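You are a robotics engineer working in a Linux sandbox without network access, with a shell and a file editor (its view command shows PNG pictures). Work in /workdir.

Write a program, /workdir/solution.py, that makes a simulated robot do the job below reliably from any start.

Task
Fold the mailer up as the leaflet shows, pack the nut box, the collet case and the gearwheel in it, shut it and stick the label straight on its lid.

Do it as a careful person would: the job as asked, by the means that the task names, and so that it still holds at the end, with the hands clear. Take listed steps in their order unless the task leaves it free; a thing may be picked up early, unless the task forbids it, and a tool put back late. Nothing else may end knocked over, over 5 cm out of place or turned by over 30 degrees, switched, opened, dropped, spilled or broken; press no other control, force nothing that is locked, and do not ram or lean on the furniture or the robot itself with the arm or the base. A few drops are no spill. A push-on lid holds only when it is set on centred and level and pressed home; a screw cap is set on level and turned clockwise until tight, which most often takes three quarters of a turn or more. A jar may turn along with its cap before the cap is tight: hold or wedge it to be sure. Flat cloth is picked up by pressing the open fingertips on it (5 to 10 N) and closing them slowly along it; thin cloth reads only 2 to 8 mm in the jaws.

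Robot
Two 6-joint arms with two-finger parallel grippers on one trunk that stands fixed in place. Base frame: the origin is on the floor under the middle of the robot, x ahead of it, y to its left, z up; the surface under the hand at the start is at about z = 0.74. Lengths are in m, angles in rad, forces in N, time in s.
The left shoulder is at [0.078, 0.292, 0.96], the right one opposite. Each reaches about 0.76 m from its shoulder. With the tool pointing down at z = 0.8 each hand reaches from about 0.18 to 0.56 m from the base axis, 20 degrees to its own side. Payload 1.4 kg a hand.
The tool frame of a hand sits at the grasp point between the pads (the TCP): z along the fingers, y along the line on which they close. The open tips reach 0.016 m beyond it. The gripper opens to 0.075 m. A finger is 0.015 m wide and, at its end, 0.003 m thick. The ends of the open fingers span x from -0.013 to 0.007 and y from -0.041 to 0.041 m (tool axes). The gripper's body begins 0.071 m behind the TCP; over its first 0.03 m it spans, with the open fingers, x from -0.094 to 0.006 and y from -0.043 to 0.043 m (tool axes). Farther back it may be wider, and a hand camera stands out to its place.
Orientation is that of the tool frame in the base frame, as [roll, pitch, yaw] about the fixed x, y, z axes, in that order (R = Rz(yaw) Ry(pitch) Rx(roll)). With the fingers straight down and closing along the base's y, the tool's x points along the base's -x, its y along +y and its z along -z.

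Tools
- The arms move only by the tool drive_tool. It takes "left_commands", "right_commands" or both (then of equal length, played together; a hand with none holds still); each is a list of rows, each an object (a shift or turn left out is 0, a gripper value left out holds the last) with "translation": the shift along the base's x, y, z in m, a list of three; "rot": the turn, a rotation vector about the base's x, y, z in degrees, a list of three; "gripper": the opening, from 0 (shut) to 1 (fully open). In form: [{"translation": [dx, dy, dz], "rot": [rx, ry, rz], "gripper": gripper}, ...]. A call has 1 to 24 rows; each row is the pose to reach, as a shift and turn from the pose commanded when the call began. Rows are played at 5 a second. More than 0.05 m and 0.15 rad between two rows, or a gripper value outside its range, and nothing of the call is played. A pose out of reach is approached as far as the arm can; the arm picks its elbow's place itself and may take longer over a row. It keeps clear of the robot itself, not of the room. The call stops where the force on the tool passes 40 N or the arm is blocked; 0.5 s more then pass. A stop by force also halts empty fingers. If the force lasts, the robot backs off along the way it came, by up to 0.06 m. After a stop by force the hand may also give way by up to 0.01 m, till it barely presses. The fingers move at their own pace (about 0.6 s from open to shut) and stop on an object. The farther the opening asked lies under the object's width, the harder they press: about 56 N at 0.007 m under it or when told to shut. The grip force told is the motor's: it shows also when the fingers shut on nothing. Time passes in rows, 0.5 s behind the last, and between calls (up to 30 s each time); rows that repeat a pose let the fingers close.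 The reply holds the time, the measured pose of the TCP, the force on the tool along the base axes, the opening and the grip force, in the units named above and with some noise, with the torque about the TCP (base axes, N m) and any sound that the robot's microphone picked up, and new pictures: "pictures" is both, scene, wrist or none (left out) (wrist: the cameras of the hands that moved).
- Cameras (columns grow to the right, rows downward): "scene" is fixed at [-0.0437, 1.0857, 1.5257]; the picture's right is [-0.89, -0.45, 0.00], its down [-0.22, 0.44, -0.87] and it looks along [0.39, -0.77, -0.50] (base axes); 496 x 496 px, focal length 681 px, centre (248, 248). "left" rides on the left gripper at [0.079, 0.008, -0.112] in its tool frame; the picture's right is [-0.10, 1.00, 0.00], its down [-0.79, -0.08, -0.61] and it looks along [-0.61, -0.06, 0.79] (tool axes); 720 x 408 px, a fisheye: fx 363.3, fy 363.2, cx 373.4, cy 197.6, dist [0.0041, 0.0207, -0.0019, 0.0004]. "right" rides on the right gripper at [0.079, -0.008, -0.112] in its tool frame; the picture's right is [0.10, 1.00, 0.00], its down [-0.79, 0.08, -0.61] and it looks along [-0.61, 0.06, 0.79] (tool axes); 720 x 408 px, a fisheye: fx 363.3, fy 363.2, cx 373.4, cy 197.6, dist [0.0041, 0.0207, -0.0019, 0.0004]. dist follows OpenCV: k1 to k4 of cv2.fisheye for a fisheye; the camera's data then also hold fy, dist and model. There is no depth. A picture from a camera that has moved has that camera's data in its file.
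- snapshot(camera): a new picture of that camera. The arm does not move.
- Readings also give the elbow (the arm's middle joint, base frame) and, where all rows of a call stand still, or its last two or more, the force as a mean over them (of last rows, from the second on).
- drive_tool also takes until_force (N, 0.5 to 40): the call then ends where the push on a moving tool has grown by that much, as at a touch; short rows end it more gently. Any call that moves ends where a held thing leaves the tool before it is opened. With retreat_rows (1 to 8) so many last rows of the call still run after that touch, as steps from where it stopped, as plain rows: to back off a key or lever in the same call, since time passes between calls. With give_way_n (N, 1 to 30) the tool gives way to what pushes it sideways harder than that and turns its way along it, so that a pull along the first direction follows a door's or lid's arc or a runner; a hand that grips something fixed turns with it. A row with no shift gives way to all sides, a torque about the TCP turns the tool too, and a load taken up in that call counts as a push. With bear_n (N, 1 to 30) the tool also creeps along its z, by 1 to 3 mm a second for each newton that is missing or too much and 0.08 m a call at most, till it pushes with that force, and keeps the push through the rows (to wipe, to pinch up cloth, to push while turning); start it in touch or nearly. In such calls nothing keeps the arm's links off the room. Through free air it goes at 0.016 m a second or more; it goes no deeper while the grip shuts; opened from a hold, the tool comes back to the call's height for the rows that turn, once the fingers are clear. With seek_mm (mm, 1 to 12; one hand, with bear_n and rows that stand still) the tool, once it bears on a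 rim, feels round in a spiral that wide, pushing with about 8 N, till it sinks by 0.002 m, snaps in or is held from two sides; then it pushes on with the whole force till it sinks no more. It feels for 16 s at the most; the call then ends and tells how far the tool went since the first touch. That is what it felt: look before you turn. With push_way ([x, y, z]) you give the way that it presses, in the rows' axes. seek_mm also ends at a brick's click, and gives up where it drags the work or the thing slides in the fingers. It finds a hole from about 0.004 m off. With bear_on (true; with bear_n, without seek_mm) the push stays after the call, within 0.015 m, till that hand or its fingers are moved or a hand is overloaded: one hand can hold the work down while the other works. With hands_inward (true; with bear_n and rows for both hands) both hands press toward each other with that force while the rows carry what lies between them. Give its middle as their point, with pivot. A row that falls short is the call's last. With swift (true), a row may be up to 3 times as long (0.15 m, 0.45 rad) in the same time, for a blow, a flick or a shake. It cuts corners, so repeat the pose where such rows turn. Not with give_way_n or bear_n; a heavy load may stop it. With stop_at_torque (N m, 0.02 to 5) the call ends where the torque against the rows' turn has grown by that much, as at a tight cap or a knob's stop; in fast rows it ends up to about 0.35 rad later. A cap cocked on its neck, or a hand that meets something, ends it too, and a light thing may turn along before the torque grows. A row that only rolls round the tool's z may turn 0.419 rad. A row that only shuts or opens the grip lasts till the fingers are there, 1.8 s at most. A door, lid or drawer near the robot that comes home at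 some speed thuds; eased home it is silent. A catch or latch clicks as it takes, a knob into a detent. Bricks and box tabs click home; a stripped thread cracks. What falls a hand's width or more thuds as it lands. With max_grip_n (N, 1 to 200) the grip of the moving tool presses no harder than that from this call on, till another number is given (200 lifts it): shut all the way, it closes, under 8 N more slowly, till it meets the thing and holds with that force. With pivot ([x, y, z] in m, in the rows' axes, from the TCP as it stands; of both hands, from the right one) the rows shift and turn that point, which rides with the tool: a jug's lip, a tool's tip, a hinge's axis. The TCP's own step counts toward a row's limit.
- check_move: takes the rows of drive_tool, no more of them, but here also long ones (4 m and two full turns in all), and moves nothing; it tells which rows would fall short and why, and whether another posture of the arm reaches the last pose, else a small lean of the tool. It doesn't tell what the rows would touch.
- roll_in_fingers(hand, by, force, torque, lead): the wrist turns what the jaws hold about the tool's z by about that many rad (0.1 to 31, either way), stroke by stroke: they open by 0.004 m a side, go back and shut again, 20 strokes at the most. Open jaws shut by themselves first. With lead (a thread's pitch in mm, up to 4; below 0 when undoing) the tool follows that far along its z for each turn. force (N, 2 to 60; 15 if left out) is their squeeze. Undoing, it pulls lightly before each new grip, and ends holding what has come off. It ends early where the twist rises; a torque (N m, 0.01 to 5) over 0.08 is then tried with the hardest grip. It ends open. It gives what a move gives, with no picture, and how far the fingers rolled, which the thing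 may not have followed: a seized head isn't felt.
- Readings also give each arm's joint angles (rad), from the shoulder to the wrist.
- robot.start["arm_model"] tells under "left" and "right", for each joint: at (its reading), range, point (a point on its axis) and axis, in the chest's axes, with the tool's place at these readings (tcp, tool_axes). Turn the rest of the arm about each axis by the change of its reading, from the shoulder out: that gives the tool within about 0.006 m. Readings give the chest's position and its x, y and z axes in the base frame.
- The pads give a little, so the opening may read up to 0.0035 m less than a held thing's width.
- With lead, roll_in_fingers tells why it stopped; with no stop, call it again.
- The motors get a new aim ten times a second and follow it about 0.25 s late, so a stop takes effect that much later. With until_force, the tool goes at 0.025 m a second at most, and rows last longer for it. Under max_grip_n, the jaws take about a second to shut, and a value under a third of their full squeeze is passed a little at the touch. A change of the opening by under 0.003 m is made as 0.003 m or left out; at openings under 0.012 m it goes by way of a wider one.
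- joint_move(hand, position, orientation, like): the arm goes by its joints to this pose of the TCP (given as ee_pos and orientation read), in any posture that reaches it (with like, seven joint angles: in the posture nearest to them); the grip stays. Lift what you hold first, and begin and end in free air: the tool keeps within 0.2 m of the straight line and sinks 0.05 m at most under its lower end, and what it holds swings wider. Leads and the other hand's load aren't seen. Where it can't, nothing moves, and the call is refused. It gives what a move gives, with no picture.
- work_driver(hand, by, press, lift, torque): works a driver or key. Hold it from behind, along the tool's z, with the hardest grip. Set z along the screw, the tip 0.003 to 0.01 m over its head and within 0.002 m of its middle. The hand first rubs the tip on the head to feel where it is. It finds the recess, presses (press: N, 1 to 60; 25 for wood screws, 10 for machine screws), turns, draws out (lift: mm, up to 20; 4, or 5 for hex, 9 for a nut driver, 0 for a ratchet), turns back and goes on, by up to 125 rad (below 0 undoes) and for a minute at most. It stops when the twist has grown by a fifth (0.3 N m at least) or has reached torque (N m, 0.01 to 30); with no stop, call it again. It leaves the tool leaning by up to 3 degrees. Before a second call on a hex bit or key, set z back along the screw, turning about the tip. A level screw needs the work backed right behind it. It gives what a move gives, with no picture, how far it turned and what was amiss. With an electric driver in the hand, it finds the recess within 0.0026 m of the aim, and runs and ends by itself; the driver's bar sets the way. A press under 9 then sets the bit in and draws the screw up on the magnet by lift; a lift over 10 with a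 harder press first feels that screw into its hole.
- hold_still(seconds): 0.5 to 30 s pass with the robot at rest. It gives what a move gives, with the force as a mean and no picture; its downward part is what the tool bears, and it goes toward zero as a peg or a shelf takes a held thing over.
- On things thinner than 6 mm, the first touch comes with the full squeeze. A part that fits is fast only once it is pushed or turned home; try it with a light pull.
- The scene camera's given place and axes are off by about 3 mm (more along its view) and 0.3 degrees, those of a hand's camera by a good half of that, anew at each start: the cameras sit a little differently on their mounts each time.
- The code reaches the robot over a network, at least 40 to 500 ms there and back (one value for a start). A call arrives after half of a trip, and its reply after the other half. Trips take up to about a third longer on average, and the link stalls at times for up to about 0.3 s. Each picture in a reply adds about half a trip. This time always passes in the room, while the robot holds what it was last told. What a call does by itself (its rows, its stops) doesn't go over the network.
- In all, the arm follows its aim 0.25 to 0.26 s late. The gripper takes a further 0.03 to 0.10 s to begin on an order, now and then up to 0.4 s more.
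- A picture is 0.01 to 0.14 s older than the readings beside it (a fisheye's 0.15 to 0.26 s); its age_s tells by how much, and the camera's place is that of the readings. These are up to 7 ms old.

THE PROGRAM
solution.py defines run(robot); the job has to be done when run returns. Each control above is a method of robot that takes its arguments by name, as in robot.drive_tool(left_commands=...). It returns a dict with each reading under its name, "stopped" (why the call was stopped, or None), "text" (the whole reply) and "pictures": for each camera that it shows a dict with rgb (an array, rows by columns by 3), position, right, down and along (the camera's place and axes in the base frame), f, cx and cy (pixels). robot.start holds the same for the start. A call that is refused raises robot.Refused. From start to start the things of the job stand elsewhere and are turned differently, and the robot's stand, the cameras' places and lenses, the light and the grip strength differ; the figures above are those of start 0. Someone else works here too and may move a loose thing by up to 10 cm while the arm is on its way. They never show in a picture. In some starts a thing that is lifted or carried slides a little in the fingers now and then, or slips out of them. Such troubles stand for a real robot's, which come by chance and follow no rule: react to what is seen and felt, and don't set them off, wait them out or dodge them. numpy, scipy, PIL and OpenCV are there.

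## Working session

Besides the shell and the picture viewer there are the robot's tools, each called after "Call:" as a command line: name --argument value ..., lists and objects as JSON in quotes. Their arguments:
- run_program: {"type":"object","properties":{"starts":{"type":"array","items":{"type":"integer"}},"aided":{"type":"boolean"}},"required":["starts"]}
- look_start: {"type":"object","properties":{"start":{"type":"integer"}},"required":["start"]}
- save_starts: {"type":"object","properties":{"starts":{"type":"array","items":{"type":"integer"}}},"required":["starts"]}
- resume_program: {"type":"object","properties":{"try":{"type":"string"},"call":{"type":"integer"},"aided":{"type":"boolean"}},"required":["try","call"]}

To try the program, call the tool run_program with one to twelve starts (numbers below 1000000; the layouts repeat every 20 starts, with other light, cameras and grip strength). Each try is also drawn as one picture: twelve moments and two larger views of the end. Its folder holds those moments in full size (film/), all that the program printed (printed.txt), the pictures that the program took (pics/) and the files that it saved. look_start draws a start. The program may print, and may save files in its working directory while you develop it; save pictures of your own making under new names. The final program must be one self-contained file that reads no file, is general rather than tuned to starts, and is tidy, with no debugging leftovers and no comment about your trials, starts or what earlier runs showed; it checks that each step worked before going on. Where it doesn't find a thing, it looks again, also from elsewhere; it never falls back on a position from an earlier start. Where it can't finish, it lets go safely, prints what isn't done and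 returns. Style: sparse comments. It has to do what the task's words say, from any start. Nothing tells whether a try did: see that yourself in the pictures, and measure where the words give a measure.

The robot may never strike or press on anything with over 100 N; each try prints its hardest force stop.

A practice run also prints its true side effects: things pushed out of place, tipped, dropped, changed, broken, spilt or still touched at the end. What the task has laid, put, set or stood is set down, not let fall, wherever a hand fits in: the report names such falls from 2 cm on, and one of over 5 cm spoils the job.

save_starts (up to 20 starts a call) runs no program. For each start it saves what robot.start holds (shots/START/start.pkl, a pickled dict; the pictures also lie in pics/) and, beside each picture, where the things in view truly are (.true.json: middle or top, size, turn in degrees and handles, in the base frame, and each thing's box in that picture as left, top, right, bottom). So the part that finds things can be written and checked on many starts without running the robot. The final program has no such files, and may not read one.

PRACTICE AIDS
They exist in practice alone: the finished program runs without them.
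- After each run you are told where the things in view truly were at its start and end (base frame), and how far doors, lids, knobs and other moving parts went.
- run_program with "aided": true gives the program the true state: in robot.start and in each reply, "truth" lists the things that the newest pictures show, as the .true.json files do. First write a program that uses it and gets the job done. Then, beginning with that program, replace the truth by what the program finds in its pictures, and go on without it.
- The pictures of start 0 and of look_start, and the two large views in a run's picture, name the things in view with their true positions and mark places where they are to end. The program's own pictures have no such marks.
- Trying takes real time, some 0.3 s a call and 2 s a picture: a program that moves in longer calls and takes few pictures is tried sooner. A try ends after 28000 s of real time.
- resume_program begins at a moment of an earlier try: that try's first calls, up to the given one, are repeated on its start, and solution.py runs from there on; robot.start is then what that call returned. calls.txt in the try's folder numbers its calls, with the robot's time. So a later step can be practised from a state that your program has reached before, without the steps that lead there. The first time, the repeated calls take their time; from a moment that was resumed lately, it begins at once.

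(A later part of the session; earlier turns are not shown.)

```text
start 5: the program ran to its end; ended at 2063 s after 778 calls; force stops 0; side effects: none; picture: runs/109_start5/film.png
truly, at the start (base frame, m): mailer middle [0.337, 0.044, 0.741], turned -88.0 degrees; nut box middle [0.216, 0.332, 0.748], turned 170.0 degrees; mailer inside top [0.341, 0.044, 0.743], turned -88.0 degrees; collet case middle [0.333, 0.468, 0.748], turned 109.0 degrees; gearwheel middle [0.373, 0.391, 0.748], turned 47.0 degrees; label middle [0.46, -0.18, 0.806], turned -90.0 degrees; red gear guard middle [0.24, -0.485, 0.765], turned -90.0 degrees; spindle gear middle [0.35, -0.543, 0.767], turned 0.0 degrees; mailer left inner wall middle [0.332, 0.23, 0.741], turned to -0.0 degrees (shut 90.0, open 0.0); mailer left wall top middle [0.333, 0.195, 0.741], turned to -0.0 degrees (shut 90.0, open 0.0); motor module middle [0.14, -0.481, 0.766], turned -90.0 degrees; leaflet middle [0.534, 0.405, 0.873], turned -90.0 degrees; mailer left outer wall middle [0.334, 0.159, 0.741], turned to -0.0 degrees (shut 90.0, open 0.0); mailer right inner wall middle [0.342, -0.143, 0.741], turned to -0.0 degrees (shut 90.0, open 0.0); mailer left front ear middle [0.252, 0.144, 0.741], turned to -0.0 degrees (shut 90.0, open 0.0); headstock middle [0.169, -0.575, 0.776], turned -90.0 degrees
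truly, at the end (base frame, m): mailer middle [0.347, 0.006, 0.741], turned -106.0 degrees; nut box middle [0.355, 0.042, 0.751], turned 174.0 degrees; mailer inside top [0.351, 0.005, 0.743], turned -106.0 degrees; collet case middle [0.351, -0.052, 0.751], turned -16.0 degrees; gearwheel middle [0.362, -0.007, 0.751], turned 93.0 degrees; label middle [0.46, -0.18, 0.805], turned -90.0 degrees; mailer left lid wing middle [0.419, 0.085, 0.856], turned to 12.9 degrees (shut 90.0, open 0.0); mailer right lid wing middle [0.367, -0.099, 0.856], turned to 10.2 degrees (shut 90.0, open 0.0); mailer right wall top middle [0.325, -0.071, 0.807], turned to 88.7 degrees (shut 90.0, open 0.0); mailer tuck flap middle [0.383, -0.004, 0.93], turned to 35.1 degrees (shut 90.0, open 0.0); mailer left wall top middle [0.369, 0.084, 0.807], turned to 88.9 degrees (shut 90.0, open 0.0); mailer lid middle [0.398, -0.008, 0.856], turned to -1.2 degrees (shut 90.0, open 0.0); mailer right outer wall middle [0.324, -0.074, 0.774], turned to 89.6 degrees (shut 90.0, open 0.0); mailer right inner wall middle [0.326, -0.067, 0.775], turned to 90.7 degrees (shut 90.0, open 0.0); mailer left outer wall middle [0.37, 0.087, 0.774], turned to 89.6 degrees (shut 90.0, open 0.0); mailer left inner wall middle [0.368, 0.08, 0.775], turned to 90.5 degrees (shut 90.0, open 0.0)
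truly, parts that move: mailer left inner wall turns from 90 (shut) to 0 (open) degrees: -0 at the start, -0 to 154.2 on the way, 90.5 at the end; mailer left wall top turns from 90 (shut) to 0 (open) degrees: -0 at the start, -0.1 to 90.7 on the way, 88.9 at the end; mailer left outer wall turns from 90 (shut) to 0 (open) degrees: -0 at the start, -0 to 90.4 on the way, 89.6 at the end; mailer right inner wall turns from 90 (shut) to 0 (open) degrees: -0 at the start, -0 to 154.4 on the way, 90.7 at the end; mailer left front ear turns from 90 (shut) to 0 (open) degrees: -0 at the start, -18 to 143.9 on the way, 89.4 at the end; mailer right front ear turns from 90 (shut) to 0 (open) degrees: -0 at the start, -18 to 137.5 on the way, 89.9 at the end; mailer right wall top turns from 90 (shut) to 0 (open) degrees: -0 at the start, -0 to 91.5 on the way, 88.7 at the end; mailer right outer wall turns from 90 (shut) to 0 (open) degrees: -0 at the start, -0 to 90.4 on the way, 89.6 at the end
NOT DONE folding the flap t2062 troubles 0

start 6: the program ran to its end; ended at 524 s after 197 calls; force stops 0; side effects: spares box is still touched; picture: runs/109_start6/film.png
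truly, at the start (base frame, m): mailer middle [0.452, -0.025, 0.741], turned -99.0 degrees; nut box middle [0.472, 0.337, 0.748], turned 110.0 degrees; mailer inside top [0.456, -0.025, 0.743], turned -99.0 degrees; collet case middle [0.377, 0.195, 0.748], turned -77.0 degrees; gearwheel middle [0.388, 0.279, 0.748], turned 157.0 degrees; label middle [0.61, -0.28, 0.806], turned -90.0 degrees; mailer left front ear middle [0.386, 0.089, 0.741], turned to -0.0 degrees (shut 90.0, open 0.0); motor module middle [0.29, -0.581, 0.766], turned -90.0 degrees; red gear guard middle [0.39, -0.585, 0.765], turned -90.0 degrees; mailer front wall middle [0.369, -0.012, 0.741], turned to 0.0 degrees (shut 90.0, open 0.0); mailer left wall top middle [0.475, 0.125, 0.741], turned to -0.0 degrees (shut 90.0, open 0.0); mailer left outer wall middle [0.47, 0.09, 0.741], turned to -0.0 degrees (shut 90.0, open 0.0); mailer left inner wall middle [0.481, 0.16, 0.741], turned to -0.0 degrees (shut 90.0, open 0.0); headstock middle [0.319, -0.675, 0.776], turned -90.0 degrees; mailer right inner wall middle [0.423, -0.209, 0.741], turned to -0.0 degrees (shut 90.0, open 0.0); mailer left back ear middle [0.549, 0.064, 0.741], turned to 0.0 degrees (shut 90.0, open 0.0)
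truly, at the end (base frame, m): mailer middle [0.45, -0.056, 0.741], turned -85.0 degrees; nut box middle [0.472, 0.337, 0.748], turned 110.0 degrees; mailer inside top [0.454, -0.055, 0.743], turned -85.0 degrees; collet case middle [0.329, 0.335, 0.748], turned -70.0 degrees; gearwheel middle [0.388, 0.279, 0.748], turned 157.0 degrees; label middle [0.61, -0.28, 0.806], turned -90.0 degrees; mailer left outer wall middle [0.439, 0.06, 0.742], turned to 0.2 degrees (shut 90.0, open 0.0); mailer left back ear middle [0.522, 0.054, 0.742], turned to 0.2 degrees (shut 90.0, open 0.0); mailer left wall top middle [0.435, 0.096, 0.742], turned to -0.0 degrees (shut 90.0, open 0.0); mailer back wall middle [0.533, -0.048, 0.741], turned to 0.0 degrees (shut 90.0, open 0.0); mailer left front ear middle [0.359, 0.039, 0.751], turned to 0.0 degrees (shut 90.0, open 0.0); mailer left inner wall middle [0.432, 0.13, 0.742], turned to 0.0 degrees (shut 90.0, open 0.0); mailer front wall middle [0.368, -0.063, 0.751], turned to 17.6 degrees (shut 90.0, open 0.0); mailer left lid wing middle [0.606, 0.055, 0.742], turned to 0.2 degrees (shut 90.0, open 0.0); mailer lid middle [0.615, -0.04, 0.741], turned to -0.0 degrees (shut 90.0, open 0.0); mailer right wall top middle [0.464, -0.207, 0.742], turned to -0.0 degrees (shut 90.0, open 0.0)
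truly, parts that move: mailer left front ear turns from 90 (shut) to 0 (open) degrees: -0 at the start, -0.1 to -0 on the way, 0 at the end; mailer front wall turns from 90 (shut) to 0 (open) degrees: 0 at the start, 0 to 17.6 on the way, 17.6 at the end; mailer left wall top turns from 90 (shut) to 0 (open) degrees: -0 at the start, -0 to -0 on the way, -0 at the end; mailer left outer wall turns from 90 (shut) to 0 (open) degrees: -0 at the start, -0 to 0.2 on the way, 0.2 at the end; mailer left inner wall turns from 90 (shut) to 0 (open) degrees: -0 at the start, -0 to -0 on the way, 0 at the end; mailer right inner wall turns from 90 (shut) to 0 (open) degrees: -0 at the start, -0 to -0 on the way, -0 at the end; mailer left back ear turns from 90 (shut) to 0 (open) degrees: 0 at the start, 0 to 0.2 on the way, 0.2 at the end; mailer right wall top turns from 90 (shut) to 0 (open) degrees: -0 at the start, -0 to -0 on the way, -0 at the end
NOT DONE raising the front wall t524 troubles 5

start 7: the program ran to its end; ended at 1518 s after 605 calls; force stops 1, the hardest at 40 N; side effects: spares box right side is still touched; spares box right inner is still touched; spares box right dust is still touched; picture: runs/109_start7/film.png
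truly, at the start (base frame, m): mailer middle [0.36, -0.035, 0.741], turned -87.0 degrees; nut box middle [0.326, 0.28, 0.748], turned -58.0 degrees; mailer inside top [0.364, -0.035, 0.743], turned -87.0 degrees; collet case middle [0.344, 0.466, 0.748], turned -45.0 degrees; gearwheel middle [0.241, 0.193, 0.748], turned -93.0 degrees; label middle [0.46, -0.23, 0.806], turned -90.0 degrees; mailer front wall middle [0.276, -0.04, 0.741], turned to 0.0 degrees (shut 90.0, open 0.0); mailer right front ear middle [0.283, -0.142, 0.741], turned to -0.0 degrees (shut 90.0, open 0.0); mailer left inner wall middle [0.35, 0.151, 0.741], turned to -0.0 degrees (shut 90.0, open 0.0); mailer right outer wall middle [0.366, -0.151, 0.741], turned to -0.0 degrees (shut 90.0, open 0.0); mailer left wall top middle [0.352, 0.116, 0.741], turned to -0.0 degrees (shut 90.0, open 0.0); mailer left front ear middle [0.272, 0.063, 0.741], turned to -0.0 degrees (shut 90.0, open 0.0); mailer right wall top middle [0.368, -0.187, 0.741], turned to -0.0 degrees (shut 90.0, open 0.0); mailer left outer wall middle [0.354, 0.08, 0.741], turned to -0.0 degrees (shut 90.0, open 0.0); leaflet middle [0.534, 0.355, 0.873], turned -90.0 degrees; mailer right inner wall middle [0.369, -0.222, 0.741], turned to -0.0 degrees (shut 90.0, open 0.0)
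truly, at the end (base frame, m): mailer middle [0.239, -0.119, 0.989], turned -75.0 degrees; nut box middle [0.26, 0.35, 0.748], turned -70.0 degrees; mailer inside top [0.242, -0.118, 0.987], turned -75.0 degrees; collet case middle [0.344, 0.466, 0.748], turned -45.0 degrees; gearwheel middle [0.361, 0.365, 0.748], turned -103.0 degrees; label middle [0.46, -0.23, 0.806], turned -90.0 degrees; mailer right back ear middle [0.308, -0.184, 0.986], turned to 89.9 degrees (shut 90.0, open 0.0); mailer right inner wall middle [0.286, -0.186, 1.013], turned to 121.8 degrees (shut 90.0, open 0.0); mailer right outer wall middle [0.284, -0.193, 1.011], turned to 90.4 degrees (shut 90.0, open 0.0); mailer right wall top middle [0.308, -0.183, 1.033], turned to 57.7 degrees (shut 90.0, open 0.0); mailer right front ear middle [0.263, -0.195, 1.036], turned to 89.9 degrees (shut 90.0, open 0.0); mailer back wall middle [0.299, -0.103, 0.966], turned to 78.2 degrees (shut 90.0, open 0.0); mailer right lid wing middle [0.387, -0.16, 1.018], turned to 74.7 degrees (shut 90.0, open 0.0); mailer front wall middle [0.226, -0.122, 1.051], turned to 83.2 degrees (shut 90.0, open 0.0); mailer lid middle [0.373, -0.083, 0.995], turned to -14.7 degrees (shut 90.0, open 0.0); mailer left back ear middle [0.271, -0.005, 0.964], turned to -0.4 degrees (shut 90.0, open 0.0)
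truly, parts that move: mailer front wall turns from 90 (shut) to 0 (open) degrees: 0 at the start, 0 to 147.3 on the way, 83.2 at the end; mailer right front ear turns from 90 (shut) to 0 (open) degrees: -0 at the start, -28.6 to 134.8 on the way, 89.9 at the end; mailer left inner wall turns from 90 (shut) to 0 (open) degrees: -0 at the start, -0 to 1.2 on the way, 1.1 at the end; mailer right outer wall turns from 90 (shut) to 0 (open) degrees: -0 at the start, -0 to 90.4 on the way, 90.4 at the end; mailer left wall top turns from 90 (shut) to 0 (open) degrees: -0 at the start, -0.1 to 2 on the way, 2 at the end; mailer left front ear turns from 90 (shut) to 0 (open) degrees: -0 at the start, -28.6 to -0 on the way, -13.2 at the end; mailer right wall top turns from 90 (shut) to 0 (open) degrees: -0 at the start, -1 to 74.4 on the way, 57.7 at the end; mailer left outer wall turns from 90 (shut) to 0 (open) degrees: -0 at the start, -0 to 3.1 on the way, 2.6 at the end
NOT DONE folding the right side t1518 troubles 8

start 10: the program ran to its end; ended at 2011 s after 820 calls; force stops 0; side effects: none; picture: runs/109_start10/film.png
truly, at the start (base frame, m): mailer middle [0.282, 0.015, 0.741], turned -116.0 degrees; nut box middle [0.24, 0.485, 0.748], turned -72.0 degrees; mailer inside top [0.286, 0.013, 0.743], turned -116.0 degrees; collet case middle [0.284, 0.281, 0.748], turned -121.0 degrees; gearwheel middle [0.379, 0.378, 0.748], turned 174.0 degrees; label middle [0.46, -0.23, 0.806], turned -90.0 degrees; mailer back wall middle [0.358, -0.023, 0.741], turned to -0.0 degrees (shut 90.0, open 0.0); mailer front wall middle [0.207, 0.052, 0.741], turned to 0.0 degrees (shut 90.0, open 0.0); mailer right outer wall middle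 [0.231, -0.089, 0.741], turned to -0.0 degrees (shut 90.0, open 0.0); mailer right back ear middle [0.311, -0.114, 0.741], turned to 0.0 degrees (shut 90.0, open 0.0); mailer right front ear middle [0.163, -0.041, 0.741], turned to -0.0 degrees (shut 90.0, open 0.0); mailer right wall top middle [0.215, -0.122, 0.741], turned to -0.0 degrees (shut 90.0, open 0.0); mailer left outer wall middle [0.333, 0.119, 0.741], turned to -0.0 degrees (shut 90.0, open 0.0); mailer left back ear middle [0.402, 0.07, 0.741], turned to 0.0 degrees (shut 90.0, open 0.0); mailer left front ear middle [0.254, 0.143, 0.741], turned to -0.0 degrees (shut 90.0, open 0.0); mailer lid middle [0.432, -0.059, 0.741], turned to -0.0 degrees (shut 90.0, open 0.0)
truly, at the end (base frame, m): mailer middle [0.363, -0.049, 0.741], turned -107.0 degrees; nut box middle [0.373, -0.016, 0.751], turned 174.0 degrees; mailer inside top [0.367, -0.05, 0.743], turned -107.0 degrees; collet case middle [0.358, -0.102, 0.751], turned 158.0 degrees; gearwheel middle [0.372, -0.064, 0.751], turned -160.0 degrees; label middle [0.46, -0.23, 0.807], turned -90.0 degrees; mailer left lid wing middle [0.436, 0.029, 0.856], turned to 10.5 degrees (shut 90.0, open 0.0); mailer right lid wing middle [0.381, -0.154, 0.856], turned to 10.2 degrees (shut 90.0, open 0.0); mailer tuck flap middle [0.397, -0.059, 0.93], turned to 35.9 degrees (shut 90.0, open 0.0); mailer left wall top middle [0.386, 0.028, 0.807], turned to 88.0 degrees (shut 90.0, open 0.0); mailer lid middle [0.412, -0.064, 0.856], turned to -0.4 degrees (shut 90.0, open 0.0); mailer right wall top middle [0.34, -0.126, 0.807], turned to 88.2 degrees (shut 90.0, open 0.0); mailer left outer wall middle [0.387, 0.031, 0.774], turned to 89.6 degrees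 (shut 90.0, open 0.0); mailer left inner wall middle [0.385, 0.024, 0.775], turned to 91.4 degrees (shut 90.0, open 0.0); mailer right outer wall middle [0.339, -0.129, 0.774], turned to 89.6 degrees (shut 90.0, open 0.0); mailer right inner wall middle [0.341, -0.122, 0.775], turned to 91.2 degrees (shut 90.0, open 0.0)
truly, parts that move: mailer back wall turns from 90 (shut) to 0 (open) degrees: -0 at the start, -0 to 142.6 on the way, 90.1 at the end; mailer front wall turns from 90 (shut) to 0 (open) degrees: 0 at the start, 0 to 143.7 on the way, 90.6 at the end; mailer right outer wall turns from 90 (shut) to 0 (open) degrees: -0 at the start, -0 to 90.5 on the way, 89.6 at the end; mailer right back ear turns from 90 (shut) to 0 (open) degrees: 0 at the start, -0.7 to 143.7 on the way, 89.4 at the end; mailer right front ear turns from 90 (shut) to 0 (open) degrees: -0 at the start, -20.2 to 148.8 on the way, 89.9 at the end; mailer right wall top turns from 90 (shut) to 0 (open) degrees: -0 at the start, -0 to 91.9 on the way, 88.2 at the end; mailer left outer wall turns from 90 (shut) to 0 (open) degrees: -0 at the start, -0 to 90.4 on the way, 89.6 at the end; mailer left back ear turns from 90 (shut) to 0 (open) degrees: 0 at the start, -13.3 to 139.9 on the way, 89.4 at the end
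NOT DONE folding the flap t2011 troubles 3

start 12: the program ran to its end; ended at 2503 s after 981 calls; force stops 0; side effects: spares box front is still touched; spares box lid is still touched; picture: runs/109_start12/film.png
truly, at the start (base frame, m): mailer middle [0.334, 0.018, 0.741], turned -110.0 degrees; nut box middle [0.424, 0.475, 0.748], turned 154.0 degrees; mailer inside top [0.337, 0.016, 0.743], turned -110.0 degrees; collet case middle [0.298, 0.319, 0.748], turned -47.0 degrees; gearwheel middle [0.412, 0.383, 0.748], turned -169.0 degrees; label middle [0.51, -0.18, 0.806], turned -90.0 degrees; mailer front wall middle [0.255, 0.046, 0.741], turned to 0.0 degrees (shut 90.0, open 0.0); mailer right front ear middle [0.221, -0.05, 0.741], turned to -0.0 degrees (shut 90.0, open 0.0); mailer right outer wall middle [0.294, -0.091, 0.741], turned to -0.0 degrees (shut 90.0, open 0.0); mailer right wall top middle [0.281, -0.125, 0.741], turned to -0.0 degrees (shut 90.0, open 0.0); mailer left inner wall middle [0.397, 0.193, 0.741], turned to -0.0 degrees (shut 90.0, open 0.0); mailer left front ear middle [0.291, 0.142, 0.741], turned to -0.0 degrees (shut 90.0, open 0.0); mailer back wall middle [0.413, -0.011, 0.741], turned to -0.0 degrees (shut 90.0, open 0.0); mailer right back ear middle [0.376, -0.107, 0.741], turned to 0.0 degrees (shut 90.0, open 0.0); mailer left outer wall middle [0.373, 0.127, 0.741], turned to -0.0 degrees (shut 90.0, open 0.0); mailer left wall top middle [0.386, 0.16, 0.741], turned to -0.0 degrees (shut 90.0, open 0.0)
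truly, at the end (base frame, m): mailer middle [0.399, 0.029, 0.741], turned -88.0 degrees; nut box middle [0.393, 0.074, 0.751], turned -170.0 degrees; mailer inside top [0.403, 0.029, 0.743], turned -88.0 degrees; collet case middle [0.396, -0.017, 0.751], turned -3.0 degrees; gearwheel middle [0.403, 0.034, 0.751], turned -102.0 degrees; label middle [0.51, -0.18, 0.806], turned -90.0 degrees; mailer right wall top middle [0.401, -0.051, 0.807], turned to 89.3 degrees (shut 90.0, open 0.0); mailer front wall middle [0.347, 0.028, 0.774], turned to 89.3 degrees (shut 90.0, open 0.0); mailer tuck flap middle [0.352, 0.028, 0.773], turned to 91.9 degrees (shut 90.0, open 0.0); mailer right lid wing middle [0.402, -0.041, 0.78], turned to 93.2 degrees (shut 90.0, open 0.0); mailer right inner wall middle [0.401, -0.047, 0.775], turned to 90.0 degrees (shut 90.0, open 0.0); mailer lid middle [0.399, 0.029, 0.804], turned to 91.5 degrees (shut 90.0, open 0.0); mailer right outer wall middle [0.401, -0.054, 0.774], turned to 89.6 degrees (shut 90.0, open 0.0); mailer back wall middle [0.45, 0.031, 0.774], turned to 91.2 degrees (shut 90.0, open 0.0); mailer left lid wing middle [0.398, 0.099, 0.78], turned to 95.3 degrees (shut 90.0, open 0.0); mailer left wall top middle [0.396, 0.11, 0.807], turned to 87.5 degrees (shut 90.0, open 0.0)
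truly, parts that move: mailer front wall turns from 90 (shut) to 0 (open) degrees: 0 at the start, -0.3 to 146.7 on the way, 89.3 at the end; mailer right front ear turns from 90 (shut) to 0 (open) degrees: -0 at the start, -27.9 to 133.5 on the way, 89.9 at the end; mailer right outer wall turns from 90 (shut) to 0 (open) degrees: -0 at the start, -8.3 to 91.6 on the way, 89.6 at the end; mailer right wall top turns from 90 (shut) to 0 (open) degrees: -0 at the start, -0 to 93.1 on the way, 89.3 at the end; mailer left inner wall turns from 90 (shut) to 0 (open) degrees: -0 at the start, -0 to 154.1 on the way, 91.8 at the end; mailer left front ear turns from 90 (shut) to 0 (open) degrees: -0 at the start, -27.9 to 143.3 on the way, 89.5 at the end; mailer back wall turns from 90 (shut) to 0 (open) degrees: -0 at the start, -0.1 to 144.4 on the way, 91.2 at the end; mailer right back ear turns from 90 (shut) to 0 (open) degrees: 0 at the start, -18.1 to 164.2 on the way, 89.4 at the end
time at shutting the lid t2503 troubles 4

start 13: the program ran to its end; ended at 2201 s after 865 calls; force stops 0; side effects: spares box flap is still touched; picture: runs/109_start13/film.png
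truly, at the start (base frame, m): mailer middle [0.369, -0.182, 0.741], turned -73.0 degrees; nut box middle [0.381, 0.227, 0.748], turned -13.0 degrees; mailer inside top [0.373, -0.181, 0.743], turned -73.0 degrees; collet case middle [0.452, 0.144, 0.748], turned 104.0 degrees; gearwheel middle [0.428, 0.311, 0.748], turned -2.0 degrees; label middle [0.56, -0.38, 0.806], turned -90.0 degrees; mailer front wall middle [0.29, -0.207, 0.741], turned to 0.0 degrees (shut 90.0, open 0.0); mailer right front ear middle [0.321, -0.305, 0.741], turned to -0.0 degrees (shut 90.0, open 0.0); mailer right outer wall middle [0.404, -0.293, 0.741], turned to -0.0 degrees (shut 90.0, open 0.0); mailer back wall middle [0.45, -0.158, 0.741], turned to -0.0 degrees (shut 90.0, open 0.0); mailer left front ear middle [0.26, -0.109, 0.741], turned to -0.0 degrees (shut 90.0, open 0.0); mailer left outer wall middle [0.335, -0.072, 0.741], turned to -0.0 degrees (shut 90.0, open 0.0); mailer right wall top middle [0.414, -0.328, 0.741], turned to -0.0 degrees (shut 90.0, open 0.0); mailer right back ear middle [0.479, -0.256, 0.741], turned to 0.0 degrees (shut 90.0, open 0.0); mailer left back ear middle [0.418, -0.06, 0.741], turned to 0.0 degrees (shut 90.0, open 0.0); mailer left wall top middle [0.324, -0.037, 0.741], turned to -0.0 degrees (shut 90.0, open 0.0)
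truly, at the end (base frame, m): mailer middle [0.411, -0.131, 0.741], turned -87.0 degrees; nut box middle [0.4, -0.084, 0.751], turned 14.0 degrees; mailer inside top [0.415, -0.13, 0.743], turned -87.0 degrees; collet case middle [0.401, -0.176, 0.751], turned 175.0 degrees; gearwheel middle [0.408, -0.128, 0.751], turned 58.0 degrees; label middle [0.56, -0.38, 0.806], turned -90.0 degrees; mailer tuck flap middle [0.382, -0.132, 0.866], turned to 95.9 degrees (shut 90.0, open 0.0); mailer front wall middle [0.36, -0.133, 0.774], turned to 90.6 degrees (shut 90.0, open 0.0); mailer lid middle [0.433, -0.13, 0.846], turned to 37.5 degrees (shut 90.0, open 0.0); mailer left lid wing middle [0.411, -0.062, 0.832], turned to 97.1 degrees (shut 90.0, open 0.0); mailer right lid wing middle [0.417, -0.2, 0.832], turned to 95.8 degrees (shut 90.0, open 0.0); mailer left wall top middle [0.407, -0.051, 0.807], turned to 87.7 degrees (shut 90.0, open 0.0); mailer right wall top middle [0.415, -0.211, 0.807], turned to 88.7 degrees (shut 90.0, open 0.0); mailer left inner wall middle [0.407, -0.054, 0.775], turned to 91.6 degrees (shut 90.0, open 0.0); mailer right inner wall middle [0.415, -0.207, 0.775], turned to 90.7 degrees (shut 90.0, open 0.0); mailer left outer wall middle [0.407, -0.047, 0.774], turned to 89.6 degrees (shut 90.0, open 0.0)
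truly, parts that move: mailer front wall turns from 90 (shut) to 0 (open) degrees: 0 at the start, 0 to 148 on the way, 90.6 at the end; mailer right front ear turns from 90 (shut) to 0 (open) degrees: -0 at the start, -32.1 to 135.8 on the way, 89.9 at the end; mailer right outer wall turns from 90 (shut) to 0 (open) degrees: -0 at the start, -0 to 90.4 on the way, 89.6 at the end; mailer back wall turns from 90 (shut) to 0 (open) degrees: -0 at the start, -0 to 144.1 on the way, 89.6 at the end; mailer left front ear turns from 90 (shut) to 0 (open) degrees: -0 at the start, -32.1 to 139.4 on the way, 89.5 at the end; mailer left outer wall turns from 90 (shut) to 0 (open) degrees: -0 at the start, -0 to 90.4 on the way, 89.6 at the end; mailer right wall top turns from 90 (shut) to 0 (open) degrees: -0 at the start, -0.1 to 91.6 on the way, 88.7 at the end; mailer right back ear turns from 90 (shut) to 0 (open) degrees: 0 at the start, -17.5 to 141 on the way, 89.4 at the end
NOT DONE shutting the lid t2200 troubles 4

start 16: the program ran to its end; ended at 1501 s after 602 calls; force stops 0; side effects: none; picture: runs/109_start16/film.png
truly, at the start (base frame, m): mailer middle [0.442, -0.062, 0.741], turned -111.0 degrees; nut box middle [0.468, 0.281, 0.748], turned -126.0 degrees; mailer inside top [0.446, -0.063, 0.743], turned -111.0 degrees; collet case middle [0.407, 0.162, 0.748], turned 119.0 degrees; gearwheel middle [0.429, 0.388, 0.748], turned 144.0 degrees; label middle [0.61, -0.28, 0.806], turned -90.0 degrees; mailer right front ear middle [0.328, -0.128, 0.741], turned to -0.0 degrees (shut 90.0, open 0.0); mailer front wall middle [0.364, -0.032, 0.741], turned to 0.0 degrees (shut 90.0, open 0.0); mailer right outer wall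 middle [0.4, -0.17, 0.741], turned to -0.0 degrees (shut 90.0, open 0.0); mailer right wall top middle [0.387, -0.203, 0.741], turned to -0.0 degrees (shut 90.0, open 0.0); mailer left front ear middle [0.402, 0.064, 0.741], turned to -0.0 degrees (shut 90.0, open 0.0); mailer right inner wall middle [0.374, -0.236, 0.741], turned to -0.0 degrees (shut 90.0, open 0.0); mailer right back ear middle [0.482, -0.187, 0.741], turned to 0.0 degrees (shut 90.0, open 0.0); mailer left wall top middle [0.497, 0.08, 0.741], turned to -0.0 degrees (shut 90.0, open 0.0); mailer left outer wall middle [0.484, 0.046, 0.741], turned to -0.0 degrees (shut 90.0, open 0.0); mailer left inner wall middle [0.51, 0.112, 0.741], turned to -0.0 degrees (shut 90.0, open 0.0)
truly, at the end (base frame, m): mailer middle [0.381, -0.034, 0.741], turned -93.0 degrees; nut box middle [0.468, 0.281, 0.748], turned -126.0 degrees; mailer inside top [0.385, -0.035, 0.743], turned -93.0 degrees; collet case middle [0.373, 0.258, 0.748], turned 109.0 degrees; gearwheel middle [0.429, 0.388, 0.748], turned 144.0 degrees; label middle [0.61, -0.28, 0.806], turned -90.0 degrees; mailer left lid wing middle [0.448, 0.058, 0.856], turned to 0.9 degrees (shut 90.0, open 0.0); mailer left front ear middle [0.329, 0.071, 0.772], turned to -12.4 degrees (shut 90.0, open 0.0); mailer left inner wall middle [0.391, 0.152, 0.742], turned to 0.1 degrees (shut 90.0, open 0.0); mailer left wall top middle [0.39, 0.117, 0.742], turned to -0.1 degrees (shut 90.0, open 0.0); mailer left back ear middle [0.444, 0.065, 0.772], turned to -7.2 degrees (shut 90.0, open 0.0); mailer left outer wall middle [0.388, 0.081, 0.742], turned to 0.3 degrees (shut 90.0, open 0.0); mailer tuck flap middle [0.452, -0.038, 0.934], turned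 to -0.7 degrees (shut 90.0, open 0.0); mailer lid middle [0.444, -0.038, 0.856], turned to -1.2 degrees (shut 90.0, open 0.0); mailer front wall middle [0.328, -0.032, 0.774], turned to 87.3 degrees (shut 90.0, open 0.0); mailer back wall middle [0.436, -0.037, 0.774], turned to 85.2 degrees (shut 90.0, open 0.0)
truly, parts that move: mailer right front ear turns from 90 (shut) to 0 (open) degrees: -0 at the start, -27.9 to 151.7 on the way, 89.6 at the end; mailer front wall turns from 90 (shut) to 0 (open) degrees: 0 at the start, 0 to 146.7 on the way, 87.3 at the end; mailer right outer wall turns from 90 (shut) to 0 (open) degrees: -0 at the start, -0 to 90.4 on the way, 51.7 at the end; mailer right wall top turns from 90 (shut) to 0 (open) degrees: -0 at the start, -0 to 69.8 on the way, 18.3 at the end; mailer left front ear turns from 90 (shut) to 0 (open) degrees: -0 at the start, -27.9 to -0 on the way, -12.4 at the end; mailer right inner wall turns from 90 (shut) to 0 (open) degrees: -0 at the start, -0 to 154.4 on the way, 92.9 at the end; mailer right back ear turns from 90 (shut) to 0 (open) degrees: 0 at the start, -20.5 to 152.1 on the way, 90.9 at the end; mailer left wall top turns from 90 (shut) to 0 (open) degrees: -0 at the start, -0.1 to -0 on the way, -0.1 at the end
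NOT DONE folding the right side t1501 troubles 9

start 17: the program ran to its end; ended at 314 s after 124 calls; force stops 0; side effects: none; picture: runs/109_start17/film.png
truly, at the start (base frame, m): mailer middle [0.286, -0.083, 0.741], turned -90.0 degrees; nut box middle [0.355, 0.318, 0.748], turned -62.0 degrees; mailer inside top [0.29, -0.084, 0.743], turned -90.0 degrees; collet case middle [0.208, 0.142, 0.748], turned -105.0 degrees; gearwheel middle [0.31, 0.181, 0.748], turned -172.0 degrees; label middle [0.46, -0.33, 0.806], turned -90.0 degrees; mailer right outer wall middle [0.285, -0.199, 0.741], turned to -0.0 degrees (shut 90.0, open 0.0); mailer right back ear middle [0.368, -0.187, 0.741], turned to 0.0 degrees (shut 90.0, open 0.0); mailer right wall top middle [0.285, -0.235, 0.741], turned to -0.0 degrees (shut 90.0, open 0.0); mailer back wall middle [0.37, -0.084, 0.741], turned to -0.0 degrees (shut 90.0, open 0.0); mailer right front ear middle [0.203, -0.186, 0.741], turned to -0.0 degrees (shut 90.0, open 0.0); mailer front wall middle [0.203, -0.083, 0.741], turned to 0.0 degrees (shut 90.0, open 0.0); mailer right inner wall middle [0.285, -0.27, 0.741], turned to -0.0 degrees (shut 90.0, open 0.0); mailer right lid wing middle [0.452, -0.18, 0.741], turned to 0.0 degrees (shut 90.0, open 0.0); mailer lid middle [0.453, -0.085, 0.741], turned to -0.0 degrees (shut 90.0, open 0.0); mailer left inner wall middle [0.287, 0.103, 0.741], turned to -0.0 degrees (shut 90.0, open 0.0)
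truly, at the end (base frame, m): mailer middle [0.286, -0.083, 0.741], turned -90.0 degrees; nut box middle [0.355, 0.318, 0.748], turned -62.0 degrees; mailer inside top [0.29, -0.084, 0.743], turned -90.0 degrees; collet case middle [0.208, 0.142, 0.748], turned -105.0 degrees; gearwheel middle [0.31, 0.181, 0.748], turned -172.0 degrees; label middle [0.46, -0.33, 0.806], turned -90.0 degrees; mailer left inner wall middle [0.287, 0.103, 0.741], turned to -0.0 degrees (shut 90.0, open 0.0); mailer left wall top middle [0.287, 0.068, 0.741], turned to -0.0 degrees (shut 90.0, open 0.0); mailer left outer wall middle [0.287, 0.033, 0.741], turned to -0.0 degrees (shut 90.0, open 0.0); mailer left front ear middle [0.204, 0.02, 0.741], turned to -0.0 degrees (shut 90.0, open 0.0); mailer left back ear middle [0.369, 0.019, 0.741], turned to 0.0 degrees (shut 90.0, open 0.0); mailer right inner wall middle [0.285, -0.27, 0.741], turned to -0.0 degrees (shut 90.0, open 0.0); mailer front wall middle [0.203, -0.083, 0.741], turned to 0.0 degrees (shut 90.0, open 0.0); mailer right wall top middle [0.285, -0.235, 0.741], turned to -0.0 degrees (shut 90.0, open 0.0); mailer left lid wing middle [0.453, 0.011, 0.741], turned to 0.0 degrees (shut 90.0, open 0.0); mailer back wall middle [0.37, -0.084, 0.741], turned to -0.0 degrees (shut 90.0, open 0.0)
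truly, parts that move: mailer right outer wall turns from 90 (shut) to 0 (open) degrees: -0 at the start, -0 to -0 on the way, -0 at the end; mailer right back ear turns from 90 (shut) to 0 (open) degrees: 0 at the start, 0 to 0 on the way, 0 at the end; mailer right wall top turns from 90 (shut) to 0 (open) degrees: -0 at the start, -0 to -0 on the way, -0 at the end; mailer back wall turns from 90 (shut) to 0 (open) degrees: -0 at the start, -0 to -0 on the way, -0 at the end; mailer right front ear turns from 90 (shut) to 0 (open) degrees: -0 at the start, -0 to -0 on the way, -0 at the end; mailer front wall turns from 90 (shut) to 0 (open) degrees: 0 at the start, 0 to 0 on the way, 0 at the end; mailer right inner wall turns from 90 (shut) to 0 (open) degrees: -0 at the start, -0 to -0 on the way, -0 at the end; mailer right lid wing turns from 90 (shut) to 0 (open) degrees: 0 at the start, 0 to 0 on the way, 0 at the end
NOT DONE clearing the bench for the blank t314 troubles 7

start 18: the program ran to its end; ended at 1689 s after 668 calls; force stops 1, the hardest at 41 N; side effects: spares box right side is still touched; spares box right roll is still touched; spares box right inner is still touched; picture: runs/109_start18/film.png
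truly, at the start (base frame, m): mailer middle [0.308, -0.131, 0.741], turned -70.0 degrees; nut box middle [0.366, 0.208, 0.748], turned -102.0 degrees; mailer inside top [0.311, -0.13, 0.743], turned -70.0 degrees; collet case middle [0.431, 0.282, 0.748], turned -81.0 degrees; gearwheel middle [0.289, 0.256, 0.748], turned -105.0 degrees; label middle [0.51, -0.33, 0.806], turned -90.0 degrees; mailer right outer wall middle [0.347, -0.24, 0.741], turned to -0.0 degrees (shut 90.0, open 0.0); mailer right back ear middle [0.42, -0.199, 0.741], turned to 0.0 degrees (shut 90.0, open 0.0); mailer back wall middle [0.387, -0.102, 0.741], turned to -0.0 degrees (shut 90.0, open 0.0); mailer right wall top middle [0.36, -0.274, 0.741], turned to -0.0 degrees (shut 90.0, open 0.0); mailer right front ear middle [0.265, -0.256, 0.741], turned to -0.0 degrees (shut 90.0, open 0.0); mailer front wall middle [0.229, -0.16, 0.741], turned to 0.0 degrees (shut 90.0, open 0.0); mailer right inner wall middle [0.371, -0.307, 0.741], turned to -0.0 degrees (shut 90.0, open 0.0); mailer right lid wing middle [0.497, -0.164, 0.741], turned to 0.0 degrees (shut 90.0, open 0.0); mailer lid middle [0.464, -0.074, 0.741], turned to -0.0 degrees (shut 90.0, open 0.0); mailer left back ear middle [0.35, -0.007, 0.741], turned to 0.0 degrees (shut 90.0, open 0.0)
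truly, at the end (base frame, m): mailer middle [0.26, -0.294, 0.881], turned -64.0 degrees; nut box middle [0.412, 0.208, 0.748], turned -70.0 degrees; mailer inside top [0.263, -0.292, 0.881], turned -64.0 degrees; collet case middle [0.431, 0.282, 0.748], turned -81.0 degrees; gearwheel middle [0.289, 0.256, 0.748], turned -105.0 degrees; label middle [0.51, -0.33, 0.806], turned -90.0 degrees; mailer right inner wall middle [0.294, -0.327, 1.002], turned to 98.9 degrees (shut 90.0, open 0.0); mailer right wall top middle [0.302, -0.357, 1.001], turned to 2.0 degrees (shut 90.0, open 0.0); mailer right outer wall middle [0.295, -0.355, 0.966], turned to 42.4 degrees (shut 90.0, open 0.0); mailer right front ear middle [0.257, -0.339, 0.963], turned to 84.6 degrees (shut 90.0, open 0.0); mailer right back ear middle [0.32, -0.313, 0.949], turned to 98.3 degrees (shut 90.0, open 0.0); mailer right lid wing middle [0.362, -0.265, 1.01], turned to 12.0 degrees (shut 90.0, open 0.0); mailer front wall middle [0.208, -0.288, 0.915], turned to 87.1 degrees (shut 90.0, open 0.0); mailer back wall middle [0.315, -0.256, 0.893], turned to 73.5 degrees (shut 90.0, open 0.0); mailer lid middle [0.334, -0.198, 0.948], turned to -1.1 degrees (shut 90.0, open 0.0); mailer tuck flap middle [0.353, -0.142, 0.999], turned to -0.4 degrees (shut 90.0, open 0.0)
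truly, parts that move: mailer right outer wall turns from 90 (shut) to 0 (open) degrees: -0 at the start, -0 to 92.3 on the way, 42.4 at the end; mailer right back ear turns from 90 (shut) to 0 (open) degrees: 0 at the start, -21.8 to 170.8 on the way, 98.3 at the end; mailer back wall turns from 90 (shut) to 0 (open) degrees: -0 at the start, -0 to 145.8 on the way, 73.5 at the end; mailer right wall top turns from 90 (shut) to 0 (open) degrees: -0 at the start, -1.8 to 63.8 on the way, 2 at the end; mailer right front ear turns from 90 (shut) to 0 (open) degrees: -0 at the start, -25.8 to 140.1 on the way, 84.6 at the end; mailer front wall turns from 90 (shut) to 0 (open) degrees: 0 at the start, 0 to 145.8 on the way, 87.1 at the end; mailer right inner wall turns from 90 (shut) to 0 (open) degrees: -0 at the start, -0 to 154.9 on the way, 98.9 at the end; mailer right lid wing turns from 90 (shut) to 0 (open) degrees: 0 at the start, -0.4 to 55 on the way, 12 at the end
NOT DONE folding the right side t1688 troubles 8
```

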